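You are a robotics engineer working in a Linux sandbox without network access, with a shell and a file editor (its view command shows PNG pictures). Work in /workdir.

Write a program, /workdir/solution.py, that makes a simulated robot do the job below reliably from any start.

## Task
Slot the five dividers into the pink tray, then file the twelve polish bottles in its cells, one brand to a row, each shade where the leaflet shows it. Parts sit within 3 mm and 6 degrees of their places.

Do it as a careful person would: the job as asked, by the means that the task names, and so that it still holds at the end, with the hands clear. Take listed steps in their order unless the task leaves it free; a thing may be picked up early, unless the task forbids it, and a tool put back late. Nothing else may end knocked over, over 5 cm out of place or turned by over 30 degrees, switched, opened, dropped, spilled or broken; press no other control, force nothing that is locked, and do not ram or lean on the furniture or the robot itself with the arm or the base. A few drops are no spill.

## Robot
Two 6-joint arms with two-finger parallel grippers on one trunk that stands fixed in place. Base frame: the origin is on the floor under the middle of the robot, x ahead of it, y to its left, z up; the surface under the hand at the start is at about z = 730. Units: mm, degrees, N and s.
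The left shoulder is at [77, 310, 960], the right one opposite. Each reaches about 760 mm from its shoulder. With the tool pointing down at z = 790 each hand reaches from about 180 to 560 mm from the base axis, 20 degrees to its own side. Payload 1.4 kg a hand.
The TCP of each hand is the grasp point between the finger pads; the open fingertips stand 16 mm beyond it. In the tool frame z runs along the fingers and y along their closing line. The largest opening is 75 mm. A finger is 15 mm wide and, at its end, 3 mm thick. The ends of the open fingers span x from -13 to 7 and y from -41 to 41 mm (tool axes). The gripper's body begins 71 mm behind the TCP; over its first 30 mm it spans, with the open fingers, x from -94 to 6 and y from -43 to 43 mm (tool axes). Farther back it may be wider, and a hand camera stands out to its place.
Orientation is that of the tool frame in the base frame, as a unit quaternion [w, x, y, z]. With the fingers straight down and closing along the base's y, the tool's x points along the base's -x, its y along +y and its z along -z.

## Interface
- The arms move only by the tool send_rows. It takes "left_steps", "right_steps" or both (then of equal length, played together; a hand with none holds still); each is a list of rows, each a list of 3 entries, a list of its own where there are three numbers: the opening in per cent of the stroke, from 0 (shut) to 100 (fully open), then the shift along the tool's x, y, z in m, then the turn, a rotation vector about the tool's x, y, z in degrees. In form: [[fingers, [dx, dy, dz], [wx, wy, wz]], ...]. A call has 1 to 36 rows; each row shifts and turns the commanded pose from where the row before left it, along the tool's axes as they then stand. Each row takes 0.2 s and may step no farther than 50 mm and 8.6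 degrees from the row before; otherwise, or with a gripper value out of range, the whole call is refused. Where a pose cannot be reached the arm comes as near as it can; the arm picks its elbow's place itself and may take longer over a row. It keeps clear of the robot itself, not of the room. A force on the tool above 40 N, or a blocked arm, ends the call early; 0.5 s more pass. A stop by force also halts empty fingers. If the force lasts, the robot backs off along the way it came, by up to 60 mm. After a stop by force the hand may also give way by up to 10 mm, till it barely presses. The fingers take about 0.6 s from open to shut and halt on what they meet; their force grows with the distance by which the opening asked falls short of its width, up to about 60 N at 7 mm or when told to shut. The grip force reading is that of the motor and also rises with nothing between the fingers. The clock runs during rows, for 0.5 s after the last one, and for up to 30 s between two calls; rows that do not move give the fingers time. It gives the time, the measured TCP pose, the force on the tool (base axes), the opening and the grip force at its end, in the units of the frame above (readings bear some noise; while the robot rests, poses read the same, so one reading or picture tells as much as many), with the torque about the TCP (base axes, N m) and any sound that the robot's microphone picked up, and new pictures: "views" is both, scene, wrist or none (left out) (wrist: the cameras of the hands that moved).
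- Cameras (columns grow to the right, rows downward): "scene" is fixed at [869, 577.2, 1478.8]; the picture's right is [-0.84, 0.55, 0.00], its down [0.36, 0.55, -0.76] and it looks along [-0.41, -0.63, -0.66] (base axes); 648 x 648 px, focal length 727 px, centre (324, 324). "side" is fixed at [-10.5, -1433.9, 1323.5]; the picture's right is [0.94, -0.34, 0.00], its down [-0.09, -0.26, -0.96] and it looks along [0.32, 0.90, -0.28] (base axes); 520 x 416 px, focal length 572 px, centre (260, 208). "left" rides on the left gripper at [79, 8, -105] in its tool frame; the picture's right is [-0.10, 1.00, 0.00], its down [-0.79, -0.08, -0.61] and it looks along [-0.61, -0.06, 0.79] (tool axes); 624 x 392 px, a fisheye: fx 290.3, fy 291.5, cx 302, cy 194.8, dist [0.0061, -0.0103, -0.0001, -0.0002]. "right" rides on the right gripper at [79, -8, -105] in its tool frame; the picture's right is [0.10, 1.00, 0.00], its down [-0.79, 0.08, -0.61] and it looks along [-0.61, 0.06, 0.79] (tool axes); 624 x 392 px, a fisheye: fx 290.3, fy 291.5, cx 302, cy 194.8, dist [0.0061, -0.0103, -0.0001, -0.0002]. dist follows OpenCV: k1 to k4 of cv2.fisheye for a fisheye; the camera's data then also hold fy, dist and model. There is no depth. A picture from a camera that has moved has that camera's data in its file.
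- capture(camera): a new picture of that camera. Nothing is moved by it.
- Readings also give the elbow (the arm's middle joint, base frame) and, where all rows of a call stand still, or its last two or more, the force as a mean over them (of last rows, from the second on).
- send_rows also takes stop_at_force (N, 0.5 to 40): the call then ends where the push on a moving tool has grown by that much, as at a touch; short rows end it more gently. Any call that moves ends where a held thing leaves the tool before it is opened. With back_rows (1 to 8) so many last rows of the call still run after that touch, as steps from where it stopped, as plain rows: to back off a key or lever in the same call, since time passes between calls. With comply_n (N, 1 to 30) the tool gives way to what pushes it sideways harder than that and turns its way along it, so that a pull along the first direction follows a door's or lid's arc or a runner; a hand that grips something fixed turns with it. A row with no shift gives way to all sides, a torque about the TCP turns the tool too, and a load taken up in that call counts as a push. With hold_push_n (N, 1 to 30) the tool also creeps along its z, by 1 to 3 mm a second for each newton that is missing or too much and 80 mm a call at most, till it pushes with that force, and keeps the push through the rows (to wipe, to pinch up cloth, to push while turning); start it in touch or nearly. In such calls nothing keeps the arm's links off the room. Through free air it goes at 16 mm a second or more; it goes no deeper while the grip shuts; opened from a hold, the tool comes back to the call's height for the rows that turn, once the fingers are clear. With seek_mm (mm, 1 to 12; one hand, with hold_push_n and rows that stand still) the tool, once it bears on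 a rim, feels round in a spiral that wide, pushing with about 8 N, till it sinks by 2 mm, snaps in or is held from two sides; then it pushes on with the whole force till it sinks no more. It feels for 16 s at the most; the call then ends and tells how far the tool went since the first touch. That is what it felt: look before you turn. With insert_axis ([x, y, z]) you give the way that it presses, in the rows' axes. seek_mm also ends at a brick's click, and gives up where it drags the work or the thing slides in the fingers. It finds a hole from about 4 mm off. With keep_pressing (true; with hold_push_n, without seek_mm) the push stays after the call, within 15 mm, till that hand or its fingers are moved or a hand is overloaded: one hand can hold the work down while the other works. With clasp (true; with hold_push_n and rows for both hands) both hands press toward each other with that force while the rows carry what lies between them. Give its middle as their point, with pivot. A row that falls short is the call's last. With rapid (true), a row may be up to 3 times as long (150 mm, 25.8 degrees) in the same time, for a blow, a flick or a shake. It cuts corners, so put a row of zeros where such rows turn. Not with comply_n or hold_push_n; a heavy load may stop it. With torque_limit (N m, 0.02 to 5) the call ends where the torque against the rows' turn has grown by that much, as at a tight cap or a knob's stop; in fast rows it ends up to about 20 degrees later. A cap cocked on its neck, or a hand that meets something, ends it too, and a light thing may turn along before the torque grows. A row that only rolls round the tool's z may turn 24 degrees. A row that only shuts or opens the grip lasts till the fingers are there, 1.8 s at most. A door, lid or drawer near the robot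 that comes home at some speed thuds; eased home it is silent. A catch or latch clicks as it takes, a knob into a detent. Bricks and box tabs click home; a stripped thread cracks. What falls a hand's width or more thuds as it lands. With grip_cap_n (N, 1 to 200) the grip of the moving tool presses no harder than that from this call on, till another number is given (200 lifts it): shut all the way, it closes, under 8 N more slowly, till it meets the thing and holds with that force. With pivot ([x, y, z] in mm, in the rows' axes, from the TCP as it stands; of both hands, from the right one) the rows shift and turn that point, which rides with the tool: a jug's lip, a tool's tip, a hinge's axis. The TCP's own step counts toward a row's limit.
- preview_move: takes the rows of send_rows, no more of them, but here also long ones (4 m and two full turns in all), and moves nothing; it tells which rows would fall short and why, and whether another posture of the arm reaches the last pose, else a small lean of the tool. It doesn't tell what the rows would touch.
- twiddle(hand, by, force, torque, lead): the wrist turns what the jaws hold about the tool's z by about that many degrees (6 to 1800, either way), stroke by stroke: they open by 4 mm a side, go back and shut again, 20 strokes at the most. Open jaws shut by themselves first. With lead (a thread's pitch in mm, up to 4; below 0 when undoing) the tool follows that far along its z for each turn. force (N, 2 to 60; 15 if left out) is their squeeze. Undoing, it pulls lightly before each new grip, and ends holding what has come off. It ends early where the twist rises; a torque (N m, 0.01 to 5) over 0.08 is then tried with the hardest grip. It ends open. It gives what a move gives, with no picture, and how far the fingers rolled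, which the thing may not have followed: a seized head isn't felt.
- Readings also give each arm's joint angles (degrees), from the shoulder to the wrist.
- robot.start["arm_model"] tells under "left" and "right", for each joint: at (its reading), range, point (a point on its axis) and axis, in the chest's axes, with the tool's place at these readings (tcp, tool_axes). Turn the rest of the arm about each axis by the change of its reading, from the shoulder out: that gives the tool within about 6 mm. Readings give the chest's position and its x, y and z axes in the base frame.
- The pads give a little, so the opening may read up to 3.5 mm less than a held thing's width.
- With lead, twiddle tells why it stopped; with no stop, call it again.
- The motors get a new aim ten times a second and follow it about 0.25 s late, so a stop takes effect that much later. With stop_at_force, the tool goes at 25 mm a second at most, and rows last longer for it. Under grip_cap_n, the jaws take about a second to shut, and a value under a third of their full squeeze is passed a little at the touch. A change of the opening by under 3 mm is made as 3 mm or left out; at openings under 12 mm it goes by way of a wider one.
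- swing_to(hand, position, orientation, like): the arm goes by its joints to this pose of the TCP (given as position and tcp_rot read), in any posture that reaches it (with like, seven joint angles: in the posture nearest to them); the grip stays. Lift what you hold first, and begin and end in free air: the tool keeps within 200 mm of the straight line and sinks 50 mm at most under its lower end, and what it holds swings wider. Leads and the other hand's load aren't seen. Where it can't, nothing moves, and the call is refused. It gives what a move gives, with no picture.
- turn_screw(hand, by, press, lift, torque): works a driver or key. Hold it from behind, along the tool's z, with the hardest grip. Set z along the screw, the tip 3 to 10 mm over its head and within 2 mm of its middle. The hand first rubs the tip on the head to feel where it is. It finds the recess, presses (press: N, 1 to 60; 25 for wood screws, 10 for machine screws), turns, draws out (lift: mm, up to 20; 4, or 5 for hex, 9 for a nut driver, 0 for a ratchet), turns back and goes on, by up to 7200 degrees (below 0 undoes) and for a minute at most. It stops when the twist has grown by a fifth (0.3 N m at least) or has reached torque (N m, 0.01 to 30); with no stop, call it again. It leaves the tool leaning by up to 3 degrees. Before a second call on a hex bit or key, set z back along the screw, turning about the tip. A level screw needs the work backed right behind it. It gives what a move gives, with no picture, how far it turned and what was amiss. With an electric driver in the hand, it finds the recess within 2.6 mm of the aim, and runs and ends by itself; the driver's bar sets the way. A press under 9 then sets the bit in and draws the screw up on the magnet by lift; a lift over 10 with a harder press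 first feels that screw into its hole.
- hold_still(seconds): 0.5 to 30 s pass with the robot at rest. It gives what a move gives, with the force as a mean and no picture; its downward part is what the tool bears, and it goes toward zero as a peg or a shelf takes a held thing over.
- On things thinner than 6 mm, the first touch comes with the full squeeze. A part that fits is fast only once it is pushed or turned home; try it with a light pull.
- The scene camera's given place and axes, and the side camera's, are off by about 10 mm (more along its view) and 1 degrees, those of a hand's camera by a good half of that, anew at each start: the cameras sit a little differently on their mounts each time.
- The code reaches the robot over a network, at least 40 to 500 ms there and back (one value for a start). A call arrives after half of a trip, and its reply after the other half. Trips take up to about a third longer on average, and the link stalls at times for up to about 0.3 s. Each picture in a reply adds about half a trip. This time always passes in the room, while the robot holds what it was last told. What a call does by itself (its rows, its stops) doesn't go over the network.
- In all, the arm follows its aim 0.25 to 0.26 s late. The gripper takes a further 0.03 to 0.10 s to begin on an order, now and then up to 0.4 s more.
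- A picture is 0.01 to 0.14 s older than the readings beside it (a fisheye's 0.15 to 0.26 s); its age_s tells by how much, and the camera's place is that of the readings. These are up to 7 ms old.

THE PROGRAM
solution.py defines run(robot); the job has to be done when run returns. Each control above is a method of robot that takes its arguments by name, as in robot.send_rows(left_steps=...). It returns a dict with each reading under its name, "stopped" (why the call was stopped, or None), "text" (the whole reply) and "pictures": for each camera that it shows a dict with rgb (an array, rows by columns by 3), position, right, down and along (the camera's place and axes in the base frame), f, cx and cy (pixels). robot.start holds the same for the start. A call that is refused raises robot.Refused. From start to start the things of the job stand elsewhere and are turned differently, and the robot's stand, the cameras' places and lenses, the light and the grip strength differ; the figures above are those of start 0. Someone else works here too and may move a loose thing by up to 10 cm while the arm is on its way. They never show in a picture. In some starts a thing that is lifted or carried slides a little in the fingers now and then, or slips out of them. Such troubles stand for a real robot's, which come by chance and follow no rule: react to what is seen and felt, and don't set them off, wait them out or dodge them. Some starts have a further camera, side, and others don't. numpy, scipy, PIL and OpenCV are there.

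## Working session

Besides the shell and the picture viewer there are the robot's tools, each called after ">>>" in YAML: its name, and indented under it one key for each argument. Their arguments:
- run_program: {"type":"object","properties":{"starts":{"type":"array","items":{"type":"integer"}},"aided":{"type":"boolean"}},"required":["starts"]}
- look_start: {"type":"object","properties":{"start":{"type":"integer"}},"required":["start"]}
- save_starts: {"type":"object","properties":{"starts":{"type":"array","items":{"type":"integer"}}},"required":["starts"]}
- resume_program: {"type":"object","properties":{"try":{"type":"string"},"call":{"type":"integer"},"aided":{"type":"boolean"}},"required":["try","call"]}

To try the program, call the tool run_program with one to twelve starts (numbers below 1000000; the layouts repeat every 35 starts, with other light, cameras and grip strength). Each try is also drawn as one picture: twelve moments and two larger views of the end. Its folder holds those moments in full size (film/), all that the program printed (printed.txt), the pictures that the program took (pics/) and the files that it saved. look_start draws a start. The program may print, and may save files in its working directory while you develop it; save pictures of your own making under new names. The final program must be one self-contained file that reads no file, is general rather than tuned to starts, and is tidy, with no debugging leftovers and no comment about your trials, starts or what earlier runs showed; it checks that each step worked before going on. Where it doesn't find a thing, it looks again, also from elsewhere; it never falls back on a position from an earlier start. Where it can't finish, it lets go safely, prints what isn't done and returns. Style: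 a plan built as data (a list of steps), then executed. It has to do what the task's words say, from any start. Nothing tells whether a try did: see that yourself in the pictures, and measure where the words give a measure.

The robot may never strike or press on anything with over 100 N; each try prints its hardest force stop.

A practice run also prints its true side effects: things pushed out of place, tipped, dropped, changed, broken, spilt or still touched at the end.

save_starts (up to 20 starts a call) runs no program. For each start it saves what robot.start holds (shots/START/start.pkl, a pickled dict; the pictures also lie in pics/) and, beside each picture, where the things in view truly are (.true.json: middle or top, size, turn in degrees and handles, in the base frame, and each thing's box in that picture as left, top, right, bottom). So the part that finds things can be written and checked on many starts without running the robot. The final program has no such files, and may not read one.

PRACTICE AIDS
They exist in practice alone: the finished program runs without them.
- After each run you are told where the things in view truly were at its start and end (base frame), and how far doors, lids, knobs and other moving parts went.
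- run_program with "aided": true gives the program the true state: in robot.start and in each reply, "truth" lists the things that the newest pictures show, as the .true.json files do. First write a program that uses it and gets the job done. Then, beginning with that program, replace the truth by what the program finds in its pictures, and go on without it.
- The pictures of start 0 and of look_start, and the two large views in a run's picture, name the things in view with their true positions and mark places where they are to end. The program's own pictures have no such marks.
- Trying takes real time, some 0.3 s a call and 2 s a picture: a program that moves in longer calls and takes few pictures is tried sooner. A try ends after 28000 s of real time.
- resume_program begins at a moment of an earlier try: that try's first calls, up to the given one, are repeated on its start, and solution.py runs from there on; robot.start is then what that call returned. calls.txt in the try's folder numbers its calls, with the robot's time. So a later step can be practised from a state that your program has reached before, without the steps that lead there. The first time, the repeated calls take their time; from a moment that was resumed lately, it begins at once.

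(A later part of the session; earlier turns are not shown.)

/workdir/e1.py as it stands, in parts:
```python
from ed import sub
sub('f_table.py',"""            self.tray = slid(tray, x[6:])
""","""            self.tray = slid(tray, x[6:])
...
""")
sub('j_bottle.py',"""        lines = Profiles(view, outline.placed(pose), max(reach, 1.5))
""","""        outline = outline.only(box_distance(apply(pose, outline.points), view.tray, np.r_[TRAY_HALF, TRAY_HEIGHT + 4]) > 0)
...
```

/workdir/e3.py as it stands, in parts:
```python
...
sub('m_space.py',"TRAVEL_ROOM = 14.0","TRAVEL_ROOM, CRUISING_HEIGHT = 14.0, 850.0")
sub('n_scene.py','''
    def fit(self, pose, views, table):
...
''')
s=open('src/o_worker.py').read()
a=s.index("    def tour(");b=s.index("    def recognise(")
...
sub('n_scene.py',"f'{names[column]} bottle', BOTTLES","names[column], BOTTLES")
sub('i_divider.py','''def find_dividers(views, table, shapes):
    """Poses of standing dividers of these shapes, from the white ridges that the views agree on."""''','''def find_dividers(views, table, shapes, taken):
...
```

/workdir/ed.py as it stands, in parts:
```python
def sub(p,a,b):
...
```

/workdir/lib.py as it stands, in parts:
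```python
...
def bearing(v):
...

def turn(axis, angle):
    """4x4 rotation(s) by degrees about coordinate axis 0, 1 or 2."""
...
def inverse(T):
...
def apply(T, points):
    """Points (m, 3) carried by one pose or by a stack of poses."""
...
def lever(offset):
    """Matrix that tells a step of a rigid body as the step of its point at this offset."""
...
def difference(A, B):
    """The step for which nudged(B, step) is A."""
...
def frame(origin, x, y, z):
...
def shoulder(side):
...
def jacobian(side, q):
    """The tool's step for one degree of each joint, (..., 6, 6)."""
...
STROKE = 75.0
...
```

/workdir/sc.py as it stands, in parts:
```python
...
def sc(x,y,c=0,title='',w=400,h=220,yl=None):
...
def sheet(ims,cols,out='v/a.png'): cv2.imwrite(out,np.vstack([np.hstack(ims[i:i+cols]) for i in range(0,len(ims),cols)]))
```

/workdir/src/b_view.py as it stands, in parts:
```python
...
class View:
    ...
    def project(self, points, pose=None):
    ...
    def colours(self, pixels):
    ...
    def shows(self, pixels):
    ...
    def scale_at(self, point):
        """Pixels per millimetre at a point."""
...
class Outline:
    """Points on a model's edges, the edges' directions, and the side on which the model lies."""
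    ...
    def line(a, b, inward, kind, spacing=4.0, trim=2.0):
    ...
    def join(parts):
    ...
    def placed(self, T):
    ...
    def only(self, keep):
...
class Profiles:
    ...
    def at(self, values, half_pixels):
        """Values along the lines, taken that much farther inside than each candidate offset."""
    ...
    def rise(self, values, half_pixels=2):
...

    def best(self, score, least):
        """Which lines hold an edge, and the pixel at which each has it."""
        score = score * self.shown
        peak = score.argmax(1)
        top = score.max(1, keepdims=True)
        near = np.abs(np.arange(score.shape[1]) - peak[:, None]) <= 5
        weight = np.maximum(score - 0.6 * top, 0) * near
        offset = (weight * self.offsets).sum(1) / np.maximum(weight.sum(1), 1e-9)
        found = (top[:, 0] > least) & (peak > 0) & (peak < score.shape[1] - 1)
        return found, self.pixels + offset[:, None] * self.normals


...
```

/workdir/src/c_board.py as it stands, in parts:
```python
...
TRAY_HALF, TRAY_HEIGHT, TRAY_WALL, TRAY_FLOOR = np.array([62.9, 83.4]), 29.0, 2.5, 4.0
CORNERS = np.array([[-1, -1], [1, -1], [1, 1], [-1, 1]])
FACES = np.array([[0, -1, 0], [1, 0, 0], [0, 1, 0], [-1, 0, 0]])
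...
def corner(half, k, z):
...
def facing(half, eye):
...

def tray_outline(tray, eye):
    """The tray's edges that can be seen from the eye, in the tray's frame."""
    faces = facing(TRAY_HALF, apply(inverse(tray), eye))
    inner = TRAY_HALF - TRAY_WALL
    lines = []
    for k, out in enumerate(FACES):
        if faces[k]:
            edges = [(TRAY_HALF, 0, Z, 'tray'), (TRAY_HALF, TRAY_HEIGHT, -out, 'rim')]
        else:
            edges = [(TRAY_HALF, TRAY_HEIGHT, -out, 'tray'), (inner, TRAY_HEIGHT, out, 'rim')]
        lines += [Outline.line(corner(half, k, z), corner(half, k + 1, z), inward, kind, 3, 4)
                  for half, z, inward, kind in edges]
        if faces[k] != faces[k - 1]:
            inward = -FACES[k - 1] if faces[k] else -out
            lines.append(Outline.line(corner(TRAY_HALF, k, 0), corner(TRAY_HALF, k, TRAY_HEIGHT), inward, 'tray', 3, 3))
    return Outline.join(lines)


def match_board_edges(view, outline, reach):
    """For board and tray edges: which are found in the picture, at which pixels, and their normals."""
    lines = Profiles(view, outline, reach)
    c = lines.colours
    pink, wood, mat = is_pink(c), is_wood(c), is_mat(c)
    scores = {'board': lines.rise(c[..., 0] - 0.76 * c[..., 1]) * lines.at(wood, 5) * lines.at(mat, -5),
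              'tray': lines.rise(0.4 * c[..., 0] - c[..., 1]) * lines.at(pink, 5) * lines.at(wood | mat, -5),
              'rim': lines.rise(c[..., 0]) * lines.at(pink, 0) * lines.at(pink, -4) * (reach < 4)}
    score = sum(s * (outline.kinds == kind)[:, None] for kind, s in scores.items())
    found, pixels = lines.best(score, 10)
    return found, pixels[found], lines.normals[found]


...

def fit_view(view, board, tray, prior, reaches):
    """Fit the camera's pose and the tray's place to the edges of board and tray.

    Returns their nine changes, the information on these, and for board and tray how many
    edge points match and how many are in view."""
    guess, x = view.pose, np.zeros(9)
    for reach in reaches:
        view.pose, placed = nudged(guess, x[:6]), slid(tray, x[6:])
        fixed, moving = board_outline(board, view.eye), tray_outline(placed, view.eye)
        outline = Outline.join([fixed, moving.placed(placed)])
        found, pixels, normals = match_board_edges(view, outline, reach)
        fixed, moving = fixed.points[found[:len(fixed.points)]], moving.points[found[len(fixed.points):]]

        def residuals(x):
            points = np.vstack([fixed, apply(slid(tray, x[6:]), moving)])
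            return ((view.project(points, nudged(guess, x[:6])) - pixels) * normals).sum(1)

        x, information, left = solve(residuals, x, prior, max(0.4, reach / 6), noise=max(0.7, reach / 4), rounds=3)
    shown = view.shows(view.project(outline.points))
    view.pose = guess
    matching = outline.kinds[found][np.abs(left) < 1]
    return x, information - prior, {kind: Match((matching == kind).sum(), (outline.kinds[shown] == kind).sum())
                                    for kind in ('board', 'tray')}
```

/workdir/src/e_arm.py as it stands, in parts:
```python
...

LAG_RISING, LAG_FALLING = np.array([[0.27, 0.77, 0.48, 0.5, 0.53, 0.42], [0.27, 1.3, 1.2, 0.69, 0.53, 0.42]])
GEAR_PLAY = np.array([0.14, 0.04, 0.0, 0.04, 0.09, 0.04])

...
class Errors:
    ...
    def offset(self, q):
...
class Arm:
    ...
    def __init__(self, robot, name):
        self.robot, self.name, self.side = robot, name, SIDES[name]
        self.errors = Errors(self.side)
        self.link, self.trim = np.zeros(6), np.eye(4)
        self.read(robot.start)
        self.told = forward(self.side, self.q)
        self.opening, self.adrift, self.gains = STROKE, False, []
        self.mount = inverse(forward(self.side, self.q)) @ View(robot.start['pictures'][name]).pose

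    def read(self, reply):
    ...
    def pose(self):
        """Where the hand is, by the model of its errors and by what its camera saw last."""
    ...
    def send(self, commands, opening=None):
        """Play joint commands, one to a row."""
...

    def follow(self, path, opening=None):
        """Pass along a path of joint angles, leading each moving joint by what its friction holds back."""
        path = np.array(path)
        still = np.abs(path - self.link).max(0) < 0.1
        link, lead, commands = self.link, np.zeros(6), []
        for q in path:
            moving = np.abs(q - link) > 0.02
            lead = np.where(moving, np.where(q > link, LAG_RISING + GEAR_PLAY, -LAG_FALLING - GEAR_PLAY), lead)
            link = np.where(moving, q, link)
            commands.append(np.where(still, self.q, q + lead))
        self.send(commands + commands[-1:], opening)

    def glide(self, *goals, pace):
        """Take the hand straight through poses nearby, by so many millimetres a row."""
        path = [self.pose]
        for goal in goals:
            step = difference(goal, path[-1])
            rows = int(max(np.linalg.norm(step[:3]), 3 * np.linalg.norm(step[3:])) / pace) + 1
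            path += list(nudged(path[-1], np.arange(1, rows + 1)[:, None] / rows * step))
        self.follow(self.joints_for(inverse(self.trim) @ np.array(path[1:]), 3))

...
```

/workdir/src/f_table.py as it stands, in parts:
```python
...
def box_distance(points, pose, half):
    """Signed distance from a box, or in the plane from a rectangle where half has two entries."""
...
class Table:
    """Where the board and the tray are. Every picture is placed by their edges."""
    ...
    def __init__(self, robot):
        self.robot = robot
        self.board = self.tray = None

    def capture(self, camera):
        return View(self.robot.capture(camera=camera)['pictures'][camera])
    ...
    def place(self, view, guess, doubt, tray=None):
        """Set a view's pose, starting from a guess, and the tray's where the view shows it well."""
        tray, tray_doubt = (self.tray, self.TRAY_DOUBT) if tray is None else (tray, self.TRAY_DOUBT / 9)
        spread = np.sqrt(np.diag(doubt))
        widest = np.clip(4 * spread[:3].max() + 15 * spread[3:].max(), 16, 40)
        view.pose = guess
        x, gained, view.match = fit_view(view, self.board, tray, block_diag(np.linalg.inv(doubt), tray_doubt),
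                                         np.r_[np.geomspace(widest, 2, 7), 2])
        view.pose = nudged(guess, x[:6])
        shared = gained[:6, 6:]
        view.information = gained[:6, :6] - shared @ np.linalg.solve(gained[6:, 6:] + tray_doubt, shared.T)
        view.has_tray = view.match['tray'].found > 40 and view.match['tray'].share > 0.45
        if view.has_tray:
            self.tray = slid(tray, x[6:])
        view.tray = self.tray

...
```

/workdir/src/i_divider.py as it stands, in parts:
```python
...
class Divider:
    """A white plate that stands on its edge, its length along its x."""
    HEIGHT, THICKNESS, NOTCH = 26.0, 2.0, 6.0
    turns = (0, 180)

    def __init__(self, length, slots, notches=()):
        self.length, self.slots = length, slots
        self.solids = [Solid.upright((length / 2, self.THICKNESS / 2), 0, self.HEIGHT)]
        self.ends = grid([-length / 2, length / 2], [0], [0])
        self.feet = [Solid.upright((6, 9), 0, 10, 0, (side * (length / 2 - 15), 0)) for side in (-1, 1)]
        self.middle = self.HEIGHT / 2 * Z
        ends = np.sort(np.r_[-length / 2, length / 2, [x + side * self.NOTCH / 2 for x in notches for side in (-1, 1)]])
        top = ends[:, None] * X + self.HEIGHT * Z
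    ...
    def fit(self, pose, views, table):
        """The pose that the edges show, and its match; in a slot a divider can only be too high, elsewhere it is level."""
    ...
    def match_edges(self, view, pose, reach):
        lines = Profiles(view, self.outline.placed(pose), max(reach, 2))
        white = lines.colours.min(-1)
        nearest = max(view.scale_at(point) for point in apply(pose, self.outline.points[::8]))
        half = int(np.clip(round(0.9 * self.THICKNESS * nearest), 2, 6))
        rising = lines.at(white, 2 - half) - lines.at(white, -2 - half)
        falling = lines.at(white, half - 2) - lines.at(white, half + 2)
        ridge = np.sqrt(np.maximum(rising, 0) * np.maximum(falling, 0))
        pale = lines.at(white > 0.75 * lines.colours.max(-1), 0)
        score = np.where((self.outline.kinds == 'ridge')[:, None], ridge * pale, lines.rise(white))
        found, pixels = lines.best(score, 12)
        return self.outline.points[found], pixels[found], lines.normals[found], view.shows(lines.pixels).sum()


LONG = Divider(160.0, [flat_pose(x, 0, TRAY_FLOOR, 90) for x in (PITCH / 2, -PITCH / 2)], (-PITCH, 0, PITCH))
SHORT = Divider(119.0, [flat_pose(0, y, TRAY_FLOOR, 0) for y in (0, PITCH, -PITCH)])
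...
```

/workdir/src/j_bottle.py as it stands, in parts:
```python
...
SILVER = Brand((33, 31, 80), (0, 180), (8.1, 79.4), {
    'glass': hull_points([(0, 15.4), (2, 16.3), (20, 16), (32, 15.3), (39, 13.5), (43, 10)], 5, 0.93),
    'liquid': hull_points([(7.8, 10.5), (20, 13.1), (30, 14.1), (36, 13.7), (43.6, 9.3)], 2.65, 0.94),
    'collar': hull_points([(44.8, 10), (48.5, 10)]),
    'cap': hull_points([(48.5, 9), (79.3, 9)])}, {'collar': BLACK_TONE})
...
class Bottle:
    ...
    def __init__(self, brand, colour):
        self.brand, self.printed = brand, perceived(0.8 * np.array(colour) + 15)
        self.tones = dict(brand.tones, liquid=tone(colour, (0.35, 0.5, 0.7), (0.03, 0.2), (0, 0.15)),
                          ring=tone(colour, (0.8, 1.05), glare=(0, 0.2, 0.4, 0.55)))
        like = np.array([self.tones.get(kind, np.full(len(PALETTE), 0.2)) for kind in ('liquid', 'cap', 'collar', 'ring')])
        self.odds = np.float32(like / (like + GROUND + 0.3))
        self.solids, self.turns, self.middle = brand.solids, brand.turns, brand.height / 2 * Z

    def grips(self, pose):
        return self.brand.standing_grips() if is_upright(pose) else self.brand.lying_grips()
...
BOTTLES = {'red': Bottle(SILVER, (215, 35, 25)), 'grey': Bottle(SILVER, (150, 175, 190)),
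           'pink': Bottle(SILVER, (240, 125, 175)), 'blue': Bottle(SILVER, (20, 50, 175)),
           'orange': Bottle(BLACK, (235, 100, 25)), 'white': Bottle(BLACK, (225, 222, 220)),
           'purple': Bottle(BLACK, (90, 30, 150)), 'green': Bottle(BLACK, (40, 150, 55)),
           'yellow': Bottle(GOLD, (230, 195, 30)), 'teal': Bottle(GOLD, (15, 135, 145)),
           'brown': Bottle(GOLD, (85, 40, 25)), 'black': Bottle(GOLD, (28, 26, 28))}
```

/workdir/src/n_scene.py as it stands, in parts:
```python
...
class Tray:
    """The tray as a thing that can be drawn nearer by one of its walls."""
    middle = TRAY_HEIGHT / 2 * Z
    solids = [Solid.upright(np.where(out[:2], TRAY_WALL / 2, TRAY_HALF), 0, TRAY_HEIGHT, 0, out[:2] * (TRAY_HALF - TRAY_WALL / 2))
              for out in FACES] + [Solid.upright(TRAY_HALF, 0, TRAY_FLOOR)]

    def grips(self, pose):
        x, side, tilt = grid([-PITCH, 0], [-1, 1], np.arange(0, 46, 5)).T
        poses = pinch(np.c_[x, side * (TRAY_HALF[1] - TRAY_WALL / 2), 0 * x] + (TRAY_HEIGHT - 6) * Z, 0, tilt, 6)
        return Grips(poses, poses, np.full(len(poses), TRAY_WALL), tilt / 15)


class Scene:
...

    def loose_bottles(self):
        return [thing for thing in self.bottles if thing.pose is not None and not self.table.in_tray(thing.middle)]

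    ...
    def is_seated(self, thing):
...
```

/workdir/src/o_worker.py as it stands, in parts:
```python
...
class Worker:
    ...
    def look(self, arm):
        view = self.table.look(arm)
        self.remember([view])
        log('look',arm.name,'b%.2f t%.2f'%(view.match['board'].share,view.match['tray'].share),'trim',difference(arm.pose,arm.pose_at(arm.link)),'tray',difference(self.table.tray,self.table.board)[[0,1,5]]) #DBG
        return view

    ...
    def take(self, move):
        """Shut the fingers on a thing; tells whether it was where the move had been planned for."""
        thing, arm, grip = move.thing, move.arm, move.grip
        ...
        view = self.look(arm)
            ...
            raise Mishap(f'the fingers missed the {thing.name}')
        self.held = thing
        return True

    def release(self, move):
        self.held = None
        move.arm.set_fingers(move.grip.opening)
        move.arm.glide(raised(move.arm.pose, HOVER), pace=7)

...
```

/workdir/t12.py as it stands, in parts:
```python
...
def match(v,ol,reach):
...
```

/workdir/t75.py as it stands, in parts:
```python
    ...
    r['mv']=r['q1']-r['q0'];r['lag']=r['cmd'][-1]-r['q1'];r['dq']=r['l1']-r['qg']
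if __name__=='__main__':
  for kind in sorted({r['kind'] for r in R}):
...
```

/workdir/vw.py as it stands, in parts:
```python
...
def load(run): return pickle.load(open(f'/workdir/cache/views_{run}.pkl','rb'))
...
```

View /workdir/v/a.png

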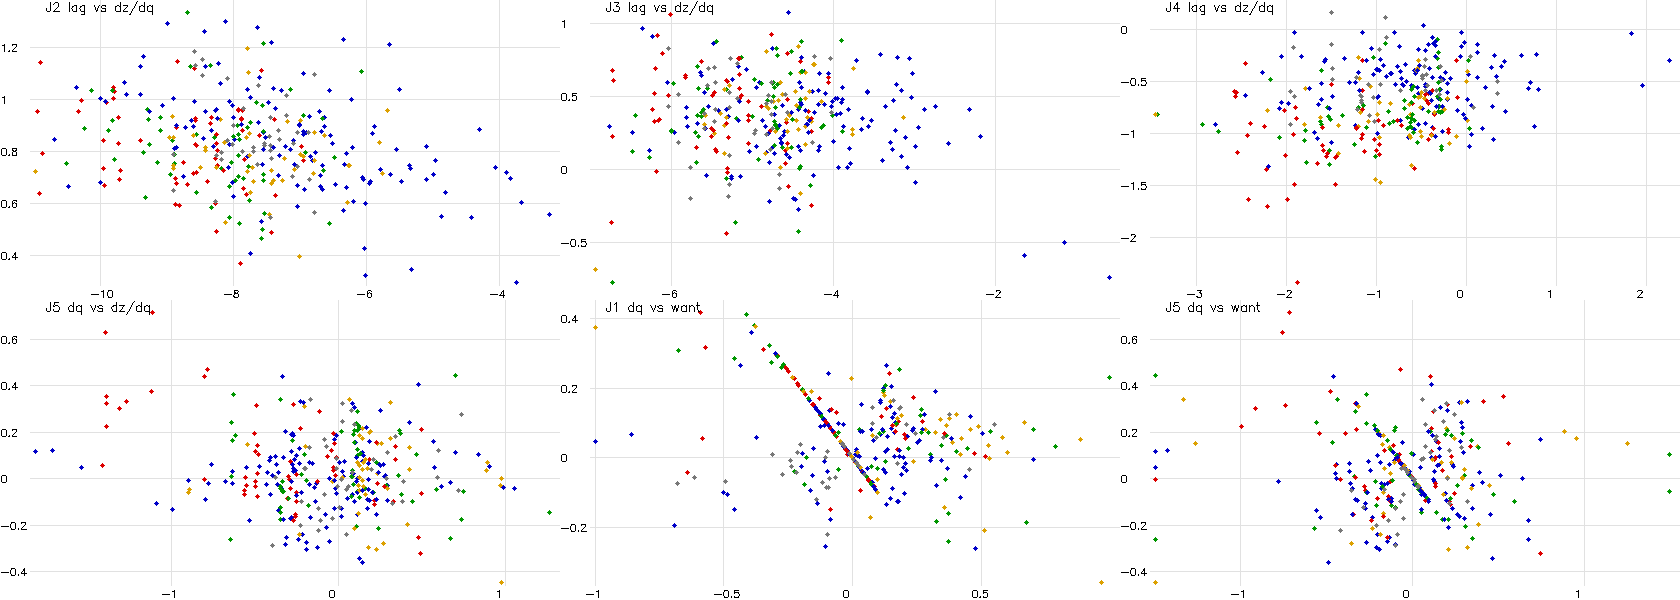

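```bash
cd /workdir; cat >> t76.py <<'E'
E=np.array([(r['p1']-r['goal'])[:3,3]@turn(2,bearing(r['goal'][:3,3]-shoulder(r['side'])))[:3,:3] for r in D])
for j in range(1,5):
    m=np.array([0,1,.65,.55,0,0,0,0])[c];ok=(abs(mv[:,j])>(1 if j<4 else -1))&((np.sign(mv[:,j])==[0,1,1,-1,0][j])|(j==4))
    Xm=np.c_[np.ones(len(c)),G[:,j],m,m*G[:,j]][ok];y=(lag if j<4 else -dq)[ok,j];b=np.linalg.lstsq(Xm,y,rcond=None)[0];se=np.sqrt(np.diag(np.linalg.inv(Xm.T@Xm)))*np.std(y-Xm@b)
    print('J',j+1,b,se,np.std(y),np.std(y-Xm@b))
sheet([sc(G[:,3],E[:,0],c,'radial vs J4 lever',560,300),sc(E[:,2],E[:,0],c,'radial vs z',560,300),sc(G[:,1],E[:,2],c,'z vs J2 lever',560,300)],3)
E
python3 t76.py | tail -4
```

```text
J 2 [ 0.424 -0.057  0.131  0.029] [0.066 0.009 0.152 0.018] 0.1757248430492826 0.16373945949783103
J 3 [ 0.315 -0.009  0.205  0.031] [0.105 0.023 0.235 0.046] 0.27265505650274685 0.27178649315416
J 4 [-0.5    0.033 -0.323  0.095] [0.028 0.027 0.065 0.05 ] 0.345602070692349 0.28790733890237474
J 5 [-0.013 -0.041 -0.026  0.219] [0.012 0.028 0.023 0.045] 0.16663564493055552 0.15681536188438894
```

View /workdir/v/a.png

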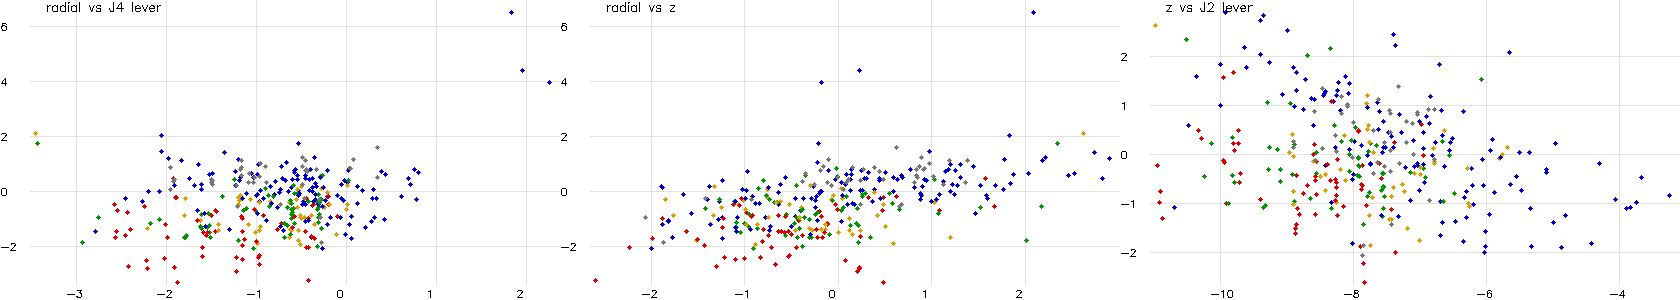

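```bash
cd /workdir; cat > e4.py <<'E'
from ed import sub
sub('e_arm.py',"""LAG_RISING, LAG_FALLING = np.array([[0.27, 0.77, 0.48, 0.5, 0.53, 0.42], [0.27, 1.3, 1.2, 0.69, 0.53, 0.42]])
""","""LAG_RISING, LAG_FALLING = np.array([[0.2, 0.4, 0.37, 0.48, 0.4, 0.3], [0.22, 0.8, 0.6, 0.54, 0.42, 0.3]])
LAG_BY_REACH, SAG_BY_LOAD = np.array([[0, 0.058, 0, 0, 0, 0], [0, 0.013, 0.02, 0.3, 0.22, 0]])
""")
sub('e_arm.py',"self.opening, self.adrift, self.gains = STROKE, False, []","self.opening, self.load, self.adrift, self.gains = STROKE, 0.0, False, []")
s=open('src/e_arm.py').read()
a=s.index("    def follow(");b=s.index("    def glide(")
s=s[:a]+'''    def follow(self, path, opening=None):
        """Pass along a path of joint angles, leading each moving joint by what friction and load hold back."""
        path = np.array(path)
        direct = np.clip(path, np.minimum(self.link, path[-1]), np.maximum(self.link, path[-1]))
        path = np.where(np.abs(direct - path).max(0) < 0.4, direct, path)
        still = np.abs(path - self.link).max(0) < 0.05
        link, way, commands = self.link, np.zeros(6), []
        for q, leverage in zip(path, jacobian(self.side, path)[:, 2]):
            moving = np.abs(q - link) > 0.02
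            way, link = np.where(moving, np.sign(q - link), way), np.where(moving, q, link)
            lag = np.where(way > 0, LAG_RISING, LAG_FALLING) + GEAR_PLAY + LAG_BY_REACH * np.abs(leverage)
            commands.append(np.where(still, self.q, q + way * lag) + self.load * SAG_BY_LOAD * leverage)
        self.send(commands + commands[-1:], opening)

'''+s[b:]
open('src/e_arm.py','w').write(s)
sub('b_view.py','''    def best(self, score, least):''','''    def white_ridge(self, half):
        """How plainly a white band, so many pixels wide, has its middle at each offset."""
        white = self.colours.min(-1)
        rising = self.at(white, 2 - half) - self.at(white, -2 - half)
        falling = self.at(white, half - 2) - self.at(white, half + 2)
        return np.sqrt(np.maximum(rising, 0) * np.maximum(falling, 0)) * self.at(white > 0.75 * self.colours.max(-1), 0)

    def best(self, score, least):''')
sub('i_divider.py','''        white = lines.colours.min(-1)
        nearest = max(view.scale_at(point) for point in apply(pose, self.outline.points[::8]))
        half = int(np.clip(round(0.9 * self.THICKNESS * nearest), 2, 6))
        rising = lines.at(white, 2 - half) - lines.at(white, -2 - half)
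        falling = lines.at(white, half - 2) - lines.at(white, half + 2)
        ridge = np.sqrt(np.maximum(rising, 0) * np.maximum(falling, 0))
        pale = lines.at(white > 0.75 * lines.colours.max(-1), 0)
        score = np.where((self.outline.kinds == 'ridge')[:, None], ridge * pale, lines.rise(white))
''','''        ridge = lines.white_ridge(self.THICKNESS * view.scale_at(apply(pose, self.outline.points)))
        score = np.where((self.outline.kinds == 'ridge')[:, None], ridge, lines.rise(lines.colours.min(-1)))
''')
sub('b_view.py','''    def white_ridge(self, half):
        """How plainly a white band, so many pixels wide, has its middle at each offset."""
        white = self.colours.min(-1)
        rising = self.at(white, 2 - half) - self.at(white, -2 - half)
        falling = self.at(white, half - 2) - self.at(white, half + 2)
        return np.sqrt(np.maximum(rising, 0) * np.maximum(falling, 0)) * self.at(white > 0.75 * self.colours.max(-1), 0)
''','''    def white_ridge(self, widths):
        """How plainly a white band, on each line so many pixels wide, has its middle at each offset."""
        white, widths = self.colours.min(-1), np.clip(np.round(0.9 * widths), 2, 6).astype(int)
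        score = np.zeros((len(white), len(self.offsets)))
        for half in np.unique(widths):
            rising = self.at(white, 2 - half) - self.at(white, -2 - half)
            falling = self.at(white, half - 2) - self.at(white, half + 2)
            score[widths == half] = np.sqrt(np.maximum(rising, 0) * np.maximum(falling, 0))[widths == half]
        return score * self.at(white > 0.75 * self.colours.max(-1), 0)
''')
s=open('src/c_board.py').read()
a=s.index("def tray_outline(");b=s.index("def match_board_edges(")
s=s[:a]+'''def tray_outline(tray, eye):
    """The tray's edges that can be seen from the eye, in the tray's frame; its label would mislead and is left out."""
    faces = facing(TRAY_HALF, apply(inverse(tray), eye))
    lines = []
    for k, out in enumerate(FACES):
        outer = (TRAY_HALF, 0, Z, 'tray') if faces[k] else (TRAY_HALF, TRAY_HEIGHT, -out, 'tray')
        lines += [Outline.line(corner(half, k, z), corner(half, k + 1, z), inward, kind, 3, 4)
                  for half, z, inward, kind in (outer, (TRAY_HALF - TRAY_WALL, TRAY_HEIGHT, out, 'rim'))]
        if faces[k] != faces[k - 1]:
            inward = -FACES[k - 1] if faces[k] else -out
            lines.append(Outline.line(corner(TRAY_HALF, k, 0), corner(TRAY_HALF, k, TRAY_HEIGHT), inward, 'tray', 3, 3))
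    outline = Outline.join(lines)
    return outline.only(np.linalg.norm(outline.points + TRAY_HALF[0] * X, axis=1) * np.where(outline.points[:, 2] > 1, 9, 1) > LABEL_HALF)


'''+s[b:]
s=s.replace("CORNERS = ","LABEL_HALF, DIVIDER_THICKNESS = 44.0, 2.0\nCORNERS = ",1)
s=s.replace("""* lines.at(pink, -4) * (reach < 4)}""","""* lines.at(pink, -4) * (reach < 4),
              'ridge': lines.white_ridge(DIVIDER_THICKNESS * view.scale_at(outline.points)) * lines.at(~wood, -8) * lines.at(~wood, 8)}""")
s=s.replace("def fit_view(view, board, tray, prior, reaches):","def fit_view(view, board, tray, ridges, prior, reaches):")
s=s.replace("to the edges of board and tray.\n","to the edges of board and tray, and to the ridges of its dividers.\n")
s=s.replace("tray_outline(placed, view.eye)\n","Outline.join([tray_outline(placed, view.eye), *ridges])\n")
s=s.replace("for kind in ('board', 'tray')}","for kind in ('board', 'tray', 'ridge')}")
open('src/c_board.py','w').write(s)
sub('f_table.py',"        self.board = self.tray = None\n","        self.board = self.tray = None\n        self.ridges = []\n")
sub('f_table.py',"fit_view(view, self.board, tray, block_diag","fit_view(view, self.board, tray, self.ridges, block_diag")
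sub('f_table.py',"view.has_tray = view.match['tray'].found > 40 and view.match['tray'].share > 0.45","view.has_tray = any(view.match[kind].found > 40 and view.match[kind].share > 0.45 for kind in ('tray', 'ridge'))")
sub('i_divider.py',"HEIGHT, THICKNESS, NOTCH = 26.0, 2.0, 6.0","HEIGHT, THICKNESS, NOTCH = 26.0, DIVIDER_THICKNESS, 6.0")
sub('o_worker.py','''        view = self.table.look(arm)
''','''        self.table.ridges = self.scene.ridges(self.held)
        view = self.table.look(arm)
''')
sub('n_scene.py','''    def loose_bottles(self):''','''    def ridges(self, held):
        """The top edges of the dividers that are in their slots, in the tray's frame."""
        return [thing.shape.outline.only(thing.shape.outline.kinds == 'ridge').placed(thing.place)
                for thing in self.dividers if thing is not held and self.is_seated(thing)]

    def loose_bottles(self):''')
sub('o_worker.py',"        self.held = thing\n","        self.held, arm.load = thing, thing.shape.weight\n")
sub('o_worker.py',"        self.held = None\n        move.arm.set","        self.held, move.arm.load = None, 0.0\n        move.arm.set")
sub('i_divider.py',"    turns = (0, 180)\n","    turns, weight = (0, 180), 0.0\n")
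sub('n_scene.py',"    middle = TRAY_HEIGHT / 2 * Z\n","    middle, weight = TRAY_HEIGHT / 2 * Z, 0.0\n")
sub('j_bottle.py',"brand.turns, brand.height / 2 * Z\n","brand.turns, brand.height / 2 * Z\n        self.weight = brand.half.prod() / SILVER.half.prod()\n")
E
python3 e4.py; python3 build.py; cat > t77.py <<'E'
"""re-place saved views with the current lib; report tray jumps and single-view bottle places"""
import sys
from vw import *
np.set_printoptions(precision=1,suppress=True,linewidth=200)
RID=[sh.outline.only(sh.outline.kinds=='ridge').placed(sl) for sh in (LONG,SHORT) for sl in sh.slots]
def replace(r,tb,ridges):
    v=view(r);tb.board=r['board'];tb.ridges=ridges;guess=r['guess']@r['mount'];to_eye=lever(guess[:3,3]-r['guess'][:3,3])
    doubt=to_eye@(4*r['doubt']+np.diag([1,1,1,.2,.2,.2])**2)@to_eye.T;tb.place(v,guess,doubt);v.tool=v.pose@inverse(r['mount']);return v
if __name__=='__main__':
  for run in sys.argv[1:]:
    R=load(run);tb=Table(None);out=[]
    R=[r for r in R if r['things'] and all(p is not None and box_distance(p[:3,3],r['t1'],TRAY_HALF)<0 for n,p in r['things'].items() if 'div' in n) and not (r['held'] and 'div' in r['held'])]
    tb.tray=R[0]['t0']
    for r in R:
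        v=replace(r,tb,RID);B={}
        for n,p in r['things'].items():
            if n in BOTTLES and p is not None and n!=r['held'] and box_distance(p[:3,3],r['t1'],TRAY_HALF)<0 and v.has_tray:
                g=tb.tray@inverse(r['t1'])@p;b=BOTTLES[n]
                if v.shows(v.project(apply(g,b.brand.ring.points))).all() and v.scale_at(apply(g,b.middle))>1.2:
                    q,m=b.fit(g,[v],tb);B[n]=((inverse(tb.tray)@q)[:2,3],m.share,(inverse(r['t1'])@p)[:2,3],apply(inverse(q),v.eye))
        out.append(dict(n=r['n'],arm=r['arm'],by=r['by'],has=v.has_tray,m={k:m.share for k,m in v.match.items()},new=difference(tb.tray,tb.board)[[0,1,5]],old=difference(r['t1'],tb.board)[[0,1,5]],B=B,pose=v.pose,tray=tb.tray,eye=apply(inverse(tb.tray),v.eye)))
    pickle.dump(out,open(f'cache/re_{run}.pkl','wb'))
    for k in('old','new'):
        d=np.diff([o[k] for o in out if o['has']],axis=0);print(run,k,len(d),len(out),'sd',d.std(0).round(2).tolist(),'mad',(1.48*np.median(abs(d),0)).round(2).tolist(),'max',abs(d).max(0))
E
export OMP_NUM_THREADS=1 OPENBLAS_NUM_THREADS=1; for s in 4 17 26 0 8; do echo 024_start$s; done | xargs -P2 -n1 python3 t77.py
```

```text
024_start4 old 122 159 sd [1.15, 0.77, 0.3] mad [0.21, 0.4, 0.08] max [7.5 2.4 1.8]
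024_start4 new 122 159 sd [0.72, 1.06, 0.2] mad [0.48, 0.94, 0.17] max [2.6 3.  0.5]
024_start17 old 137 154 sd [3.02, 1.42, 0.18] mad [0.58, 0.55, 0.1] max [14.3  9.5  0.9]
024_start17 new 137 154 sd [1.49, 1.38, 0.17] mad [0.46, 0.72, 0.12] max [13.9  9.6  0.9]
024_start26 old 102 117 sd [1.08, 0.98, 0.85] mad [0.21, 0.36, 0.06] max [7.2 3.6 6. ]
024_start26 new 102 117 sd [0.48, 1.08, 0.15] mad [0.31, 0.67, 0.09] max [1.4 3.4 0.4]
024_start0 old 109 142 sd [0.91, 1.24, 0.43] mad [0.43, 0.85, 0.12] max [5.2 4.8 2.8]
024_start0 new 109 142 sd [0.79, 1.51, 0.21] mad [0.52, 1.13, 0.18] max [5.2 4.7 1.1]
024_start8 old 156 208 sd [1.72, 1.07, 0.17] mad [0.39, 0.53, 0.08] max [9.8 5.2 0.7]
024_start8 new 156 208 sd [0.6, 1.25, 0.17] mad [0.52, 0.96, 0.11] max [2.1 4.7 0.9]
```

```bash
cd /workdir && ls && wc -l src/*.py
```

```text
__pycache__
ba.py
ba0.pkl
bm.py
build.py
cache
dbg.py
e1.py
e2.py
e3.py
e4.py
ed.py
ik.py
inst.py
ja.py
kin.py
ld.py
lg
lib.py
mont.py
o1.txt
o2.txt
pics
plot.py
poses.pkl
rec.py
rp.py
runs
sc.py
shots
solution.py
src
start0
sv.py
t1.py
t10.py
t11.py
t12.py
t13.py
t14.py
t15.py
t16.py
t17.py
t18.py
t19.py
t2.py
t20.py
t21.py
t22.py
t23.py
t24.py
t25.py
t26.py
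t3.py
t30.py
t31.py
t32.py
t33.py
t34.py
t35.py
t36.py
t37.py
t38.py
t39.py
t4.py
t40.py
t41.py
t42.py
t43.py
t44.py
t45.py
t46.py
t47.py
t48.py
t49.py
t5.py
t50.py
t51.py
t52.py
t53.py
t54.py
t55.py
t56.py
t6.py
t60.py
t61.py
t62.py
t63.py
t64.py
t65.py
t66.py
t7.py
t70.py
t71.py
t72.py
t73.py
t74.py
t75.py
t76.py
t77.py
t8.py
t9.py
t_col.py
top.py
tr.py
v
vw.py
x_collect.py
x_dbg.py
x_div.py
x_fine.py
x_fric.py
x_probe.py
x_survey.py
xlib.py
   179 src/a_geometry.py
   148 src/b_view.py
   114 src/c_board.py
    85 src/d_hand.py
   162 src/e_arm.py
   134 src/f_table.py
    49 src/g_solids.py
    90 src/h_things.py
    94 src/i_divider.py
   208 src/j_bottle.py
    76 src/k_leaflet.py
   102 src/l_search.py
   137 src/m_space.py
   144 src/n_scene.py
   343 src/o_worker.py
  2065 total
```

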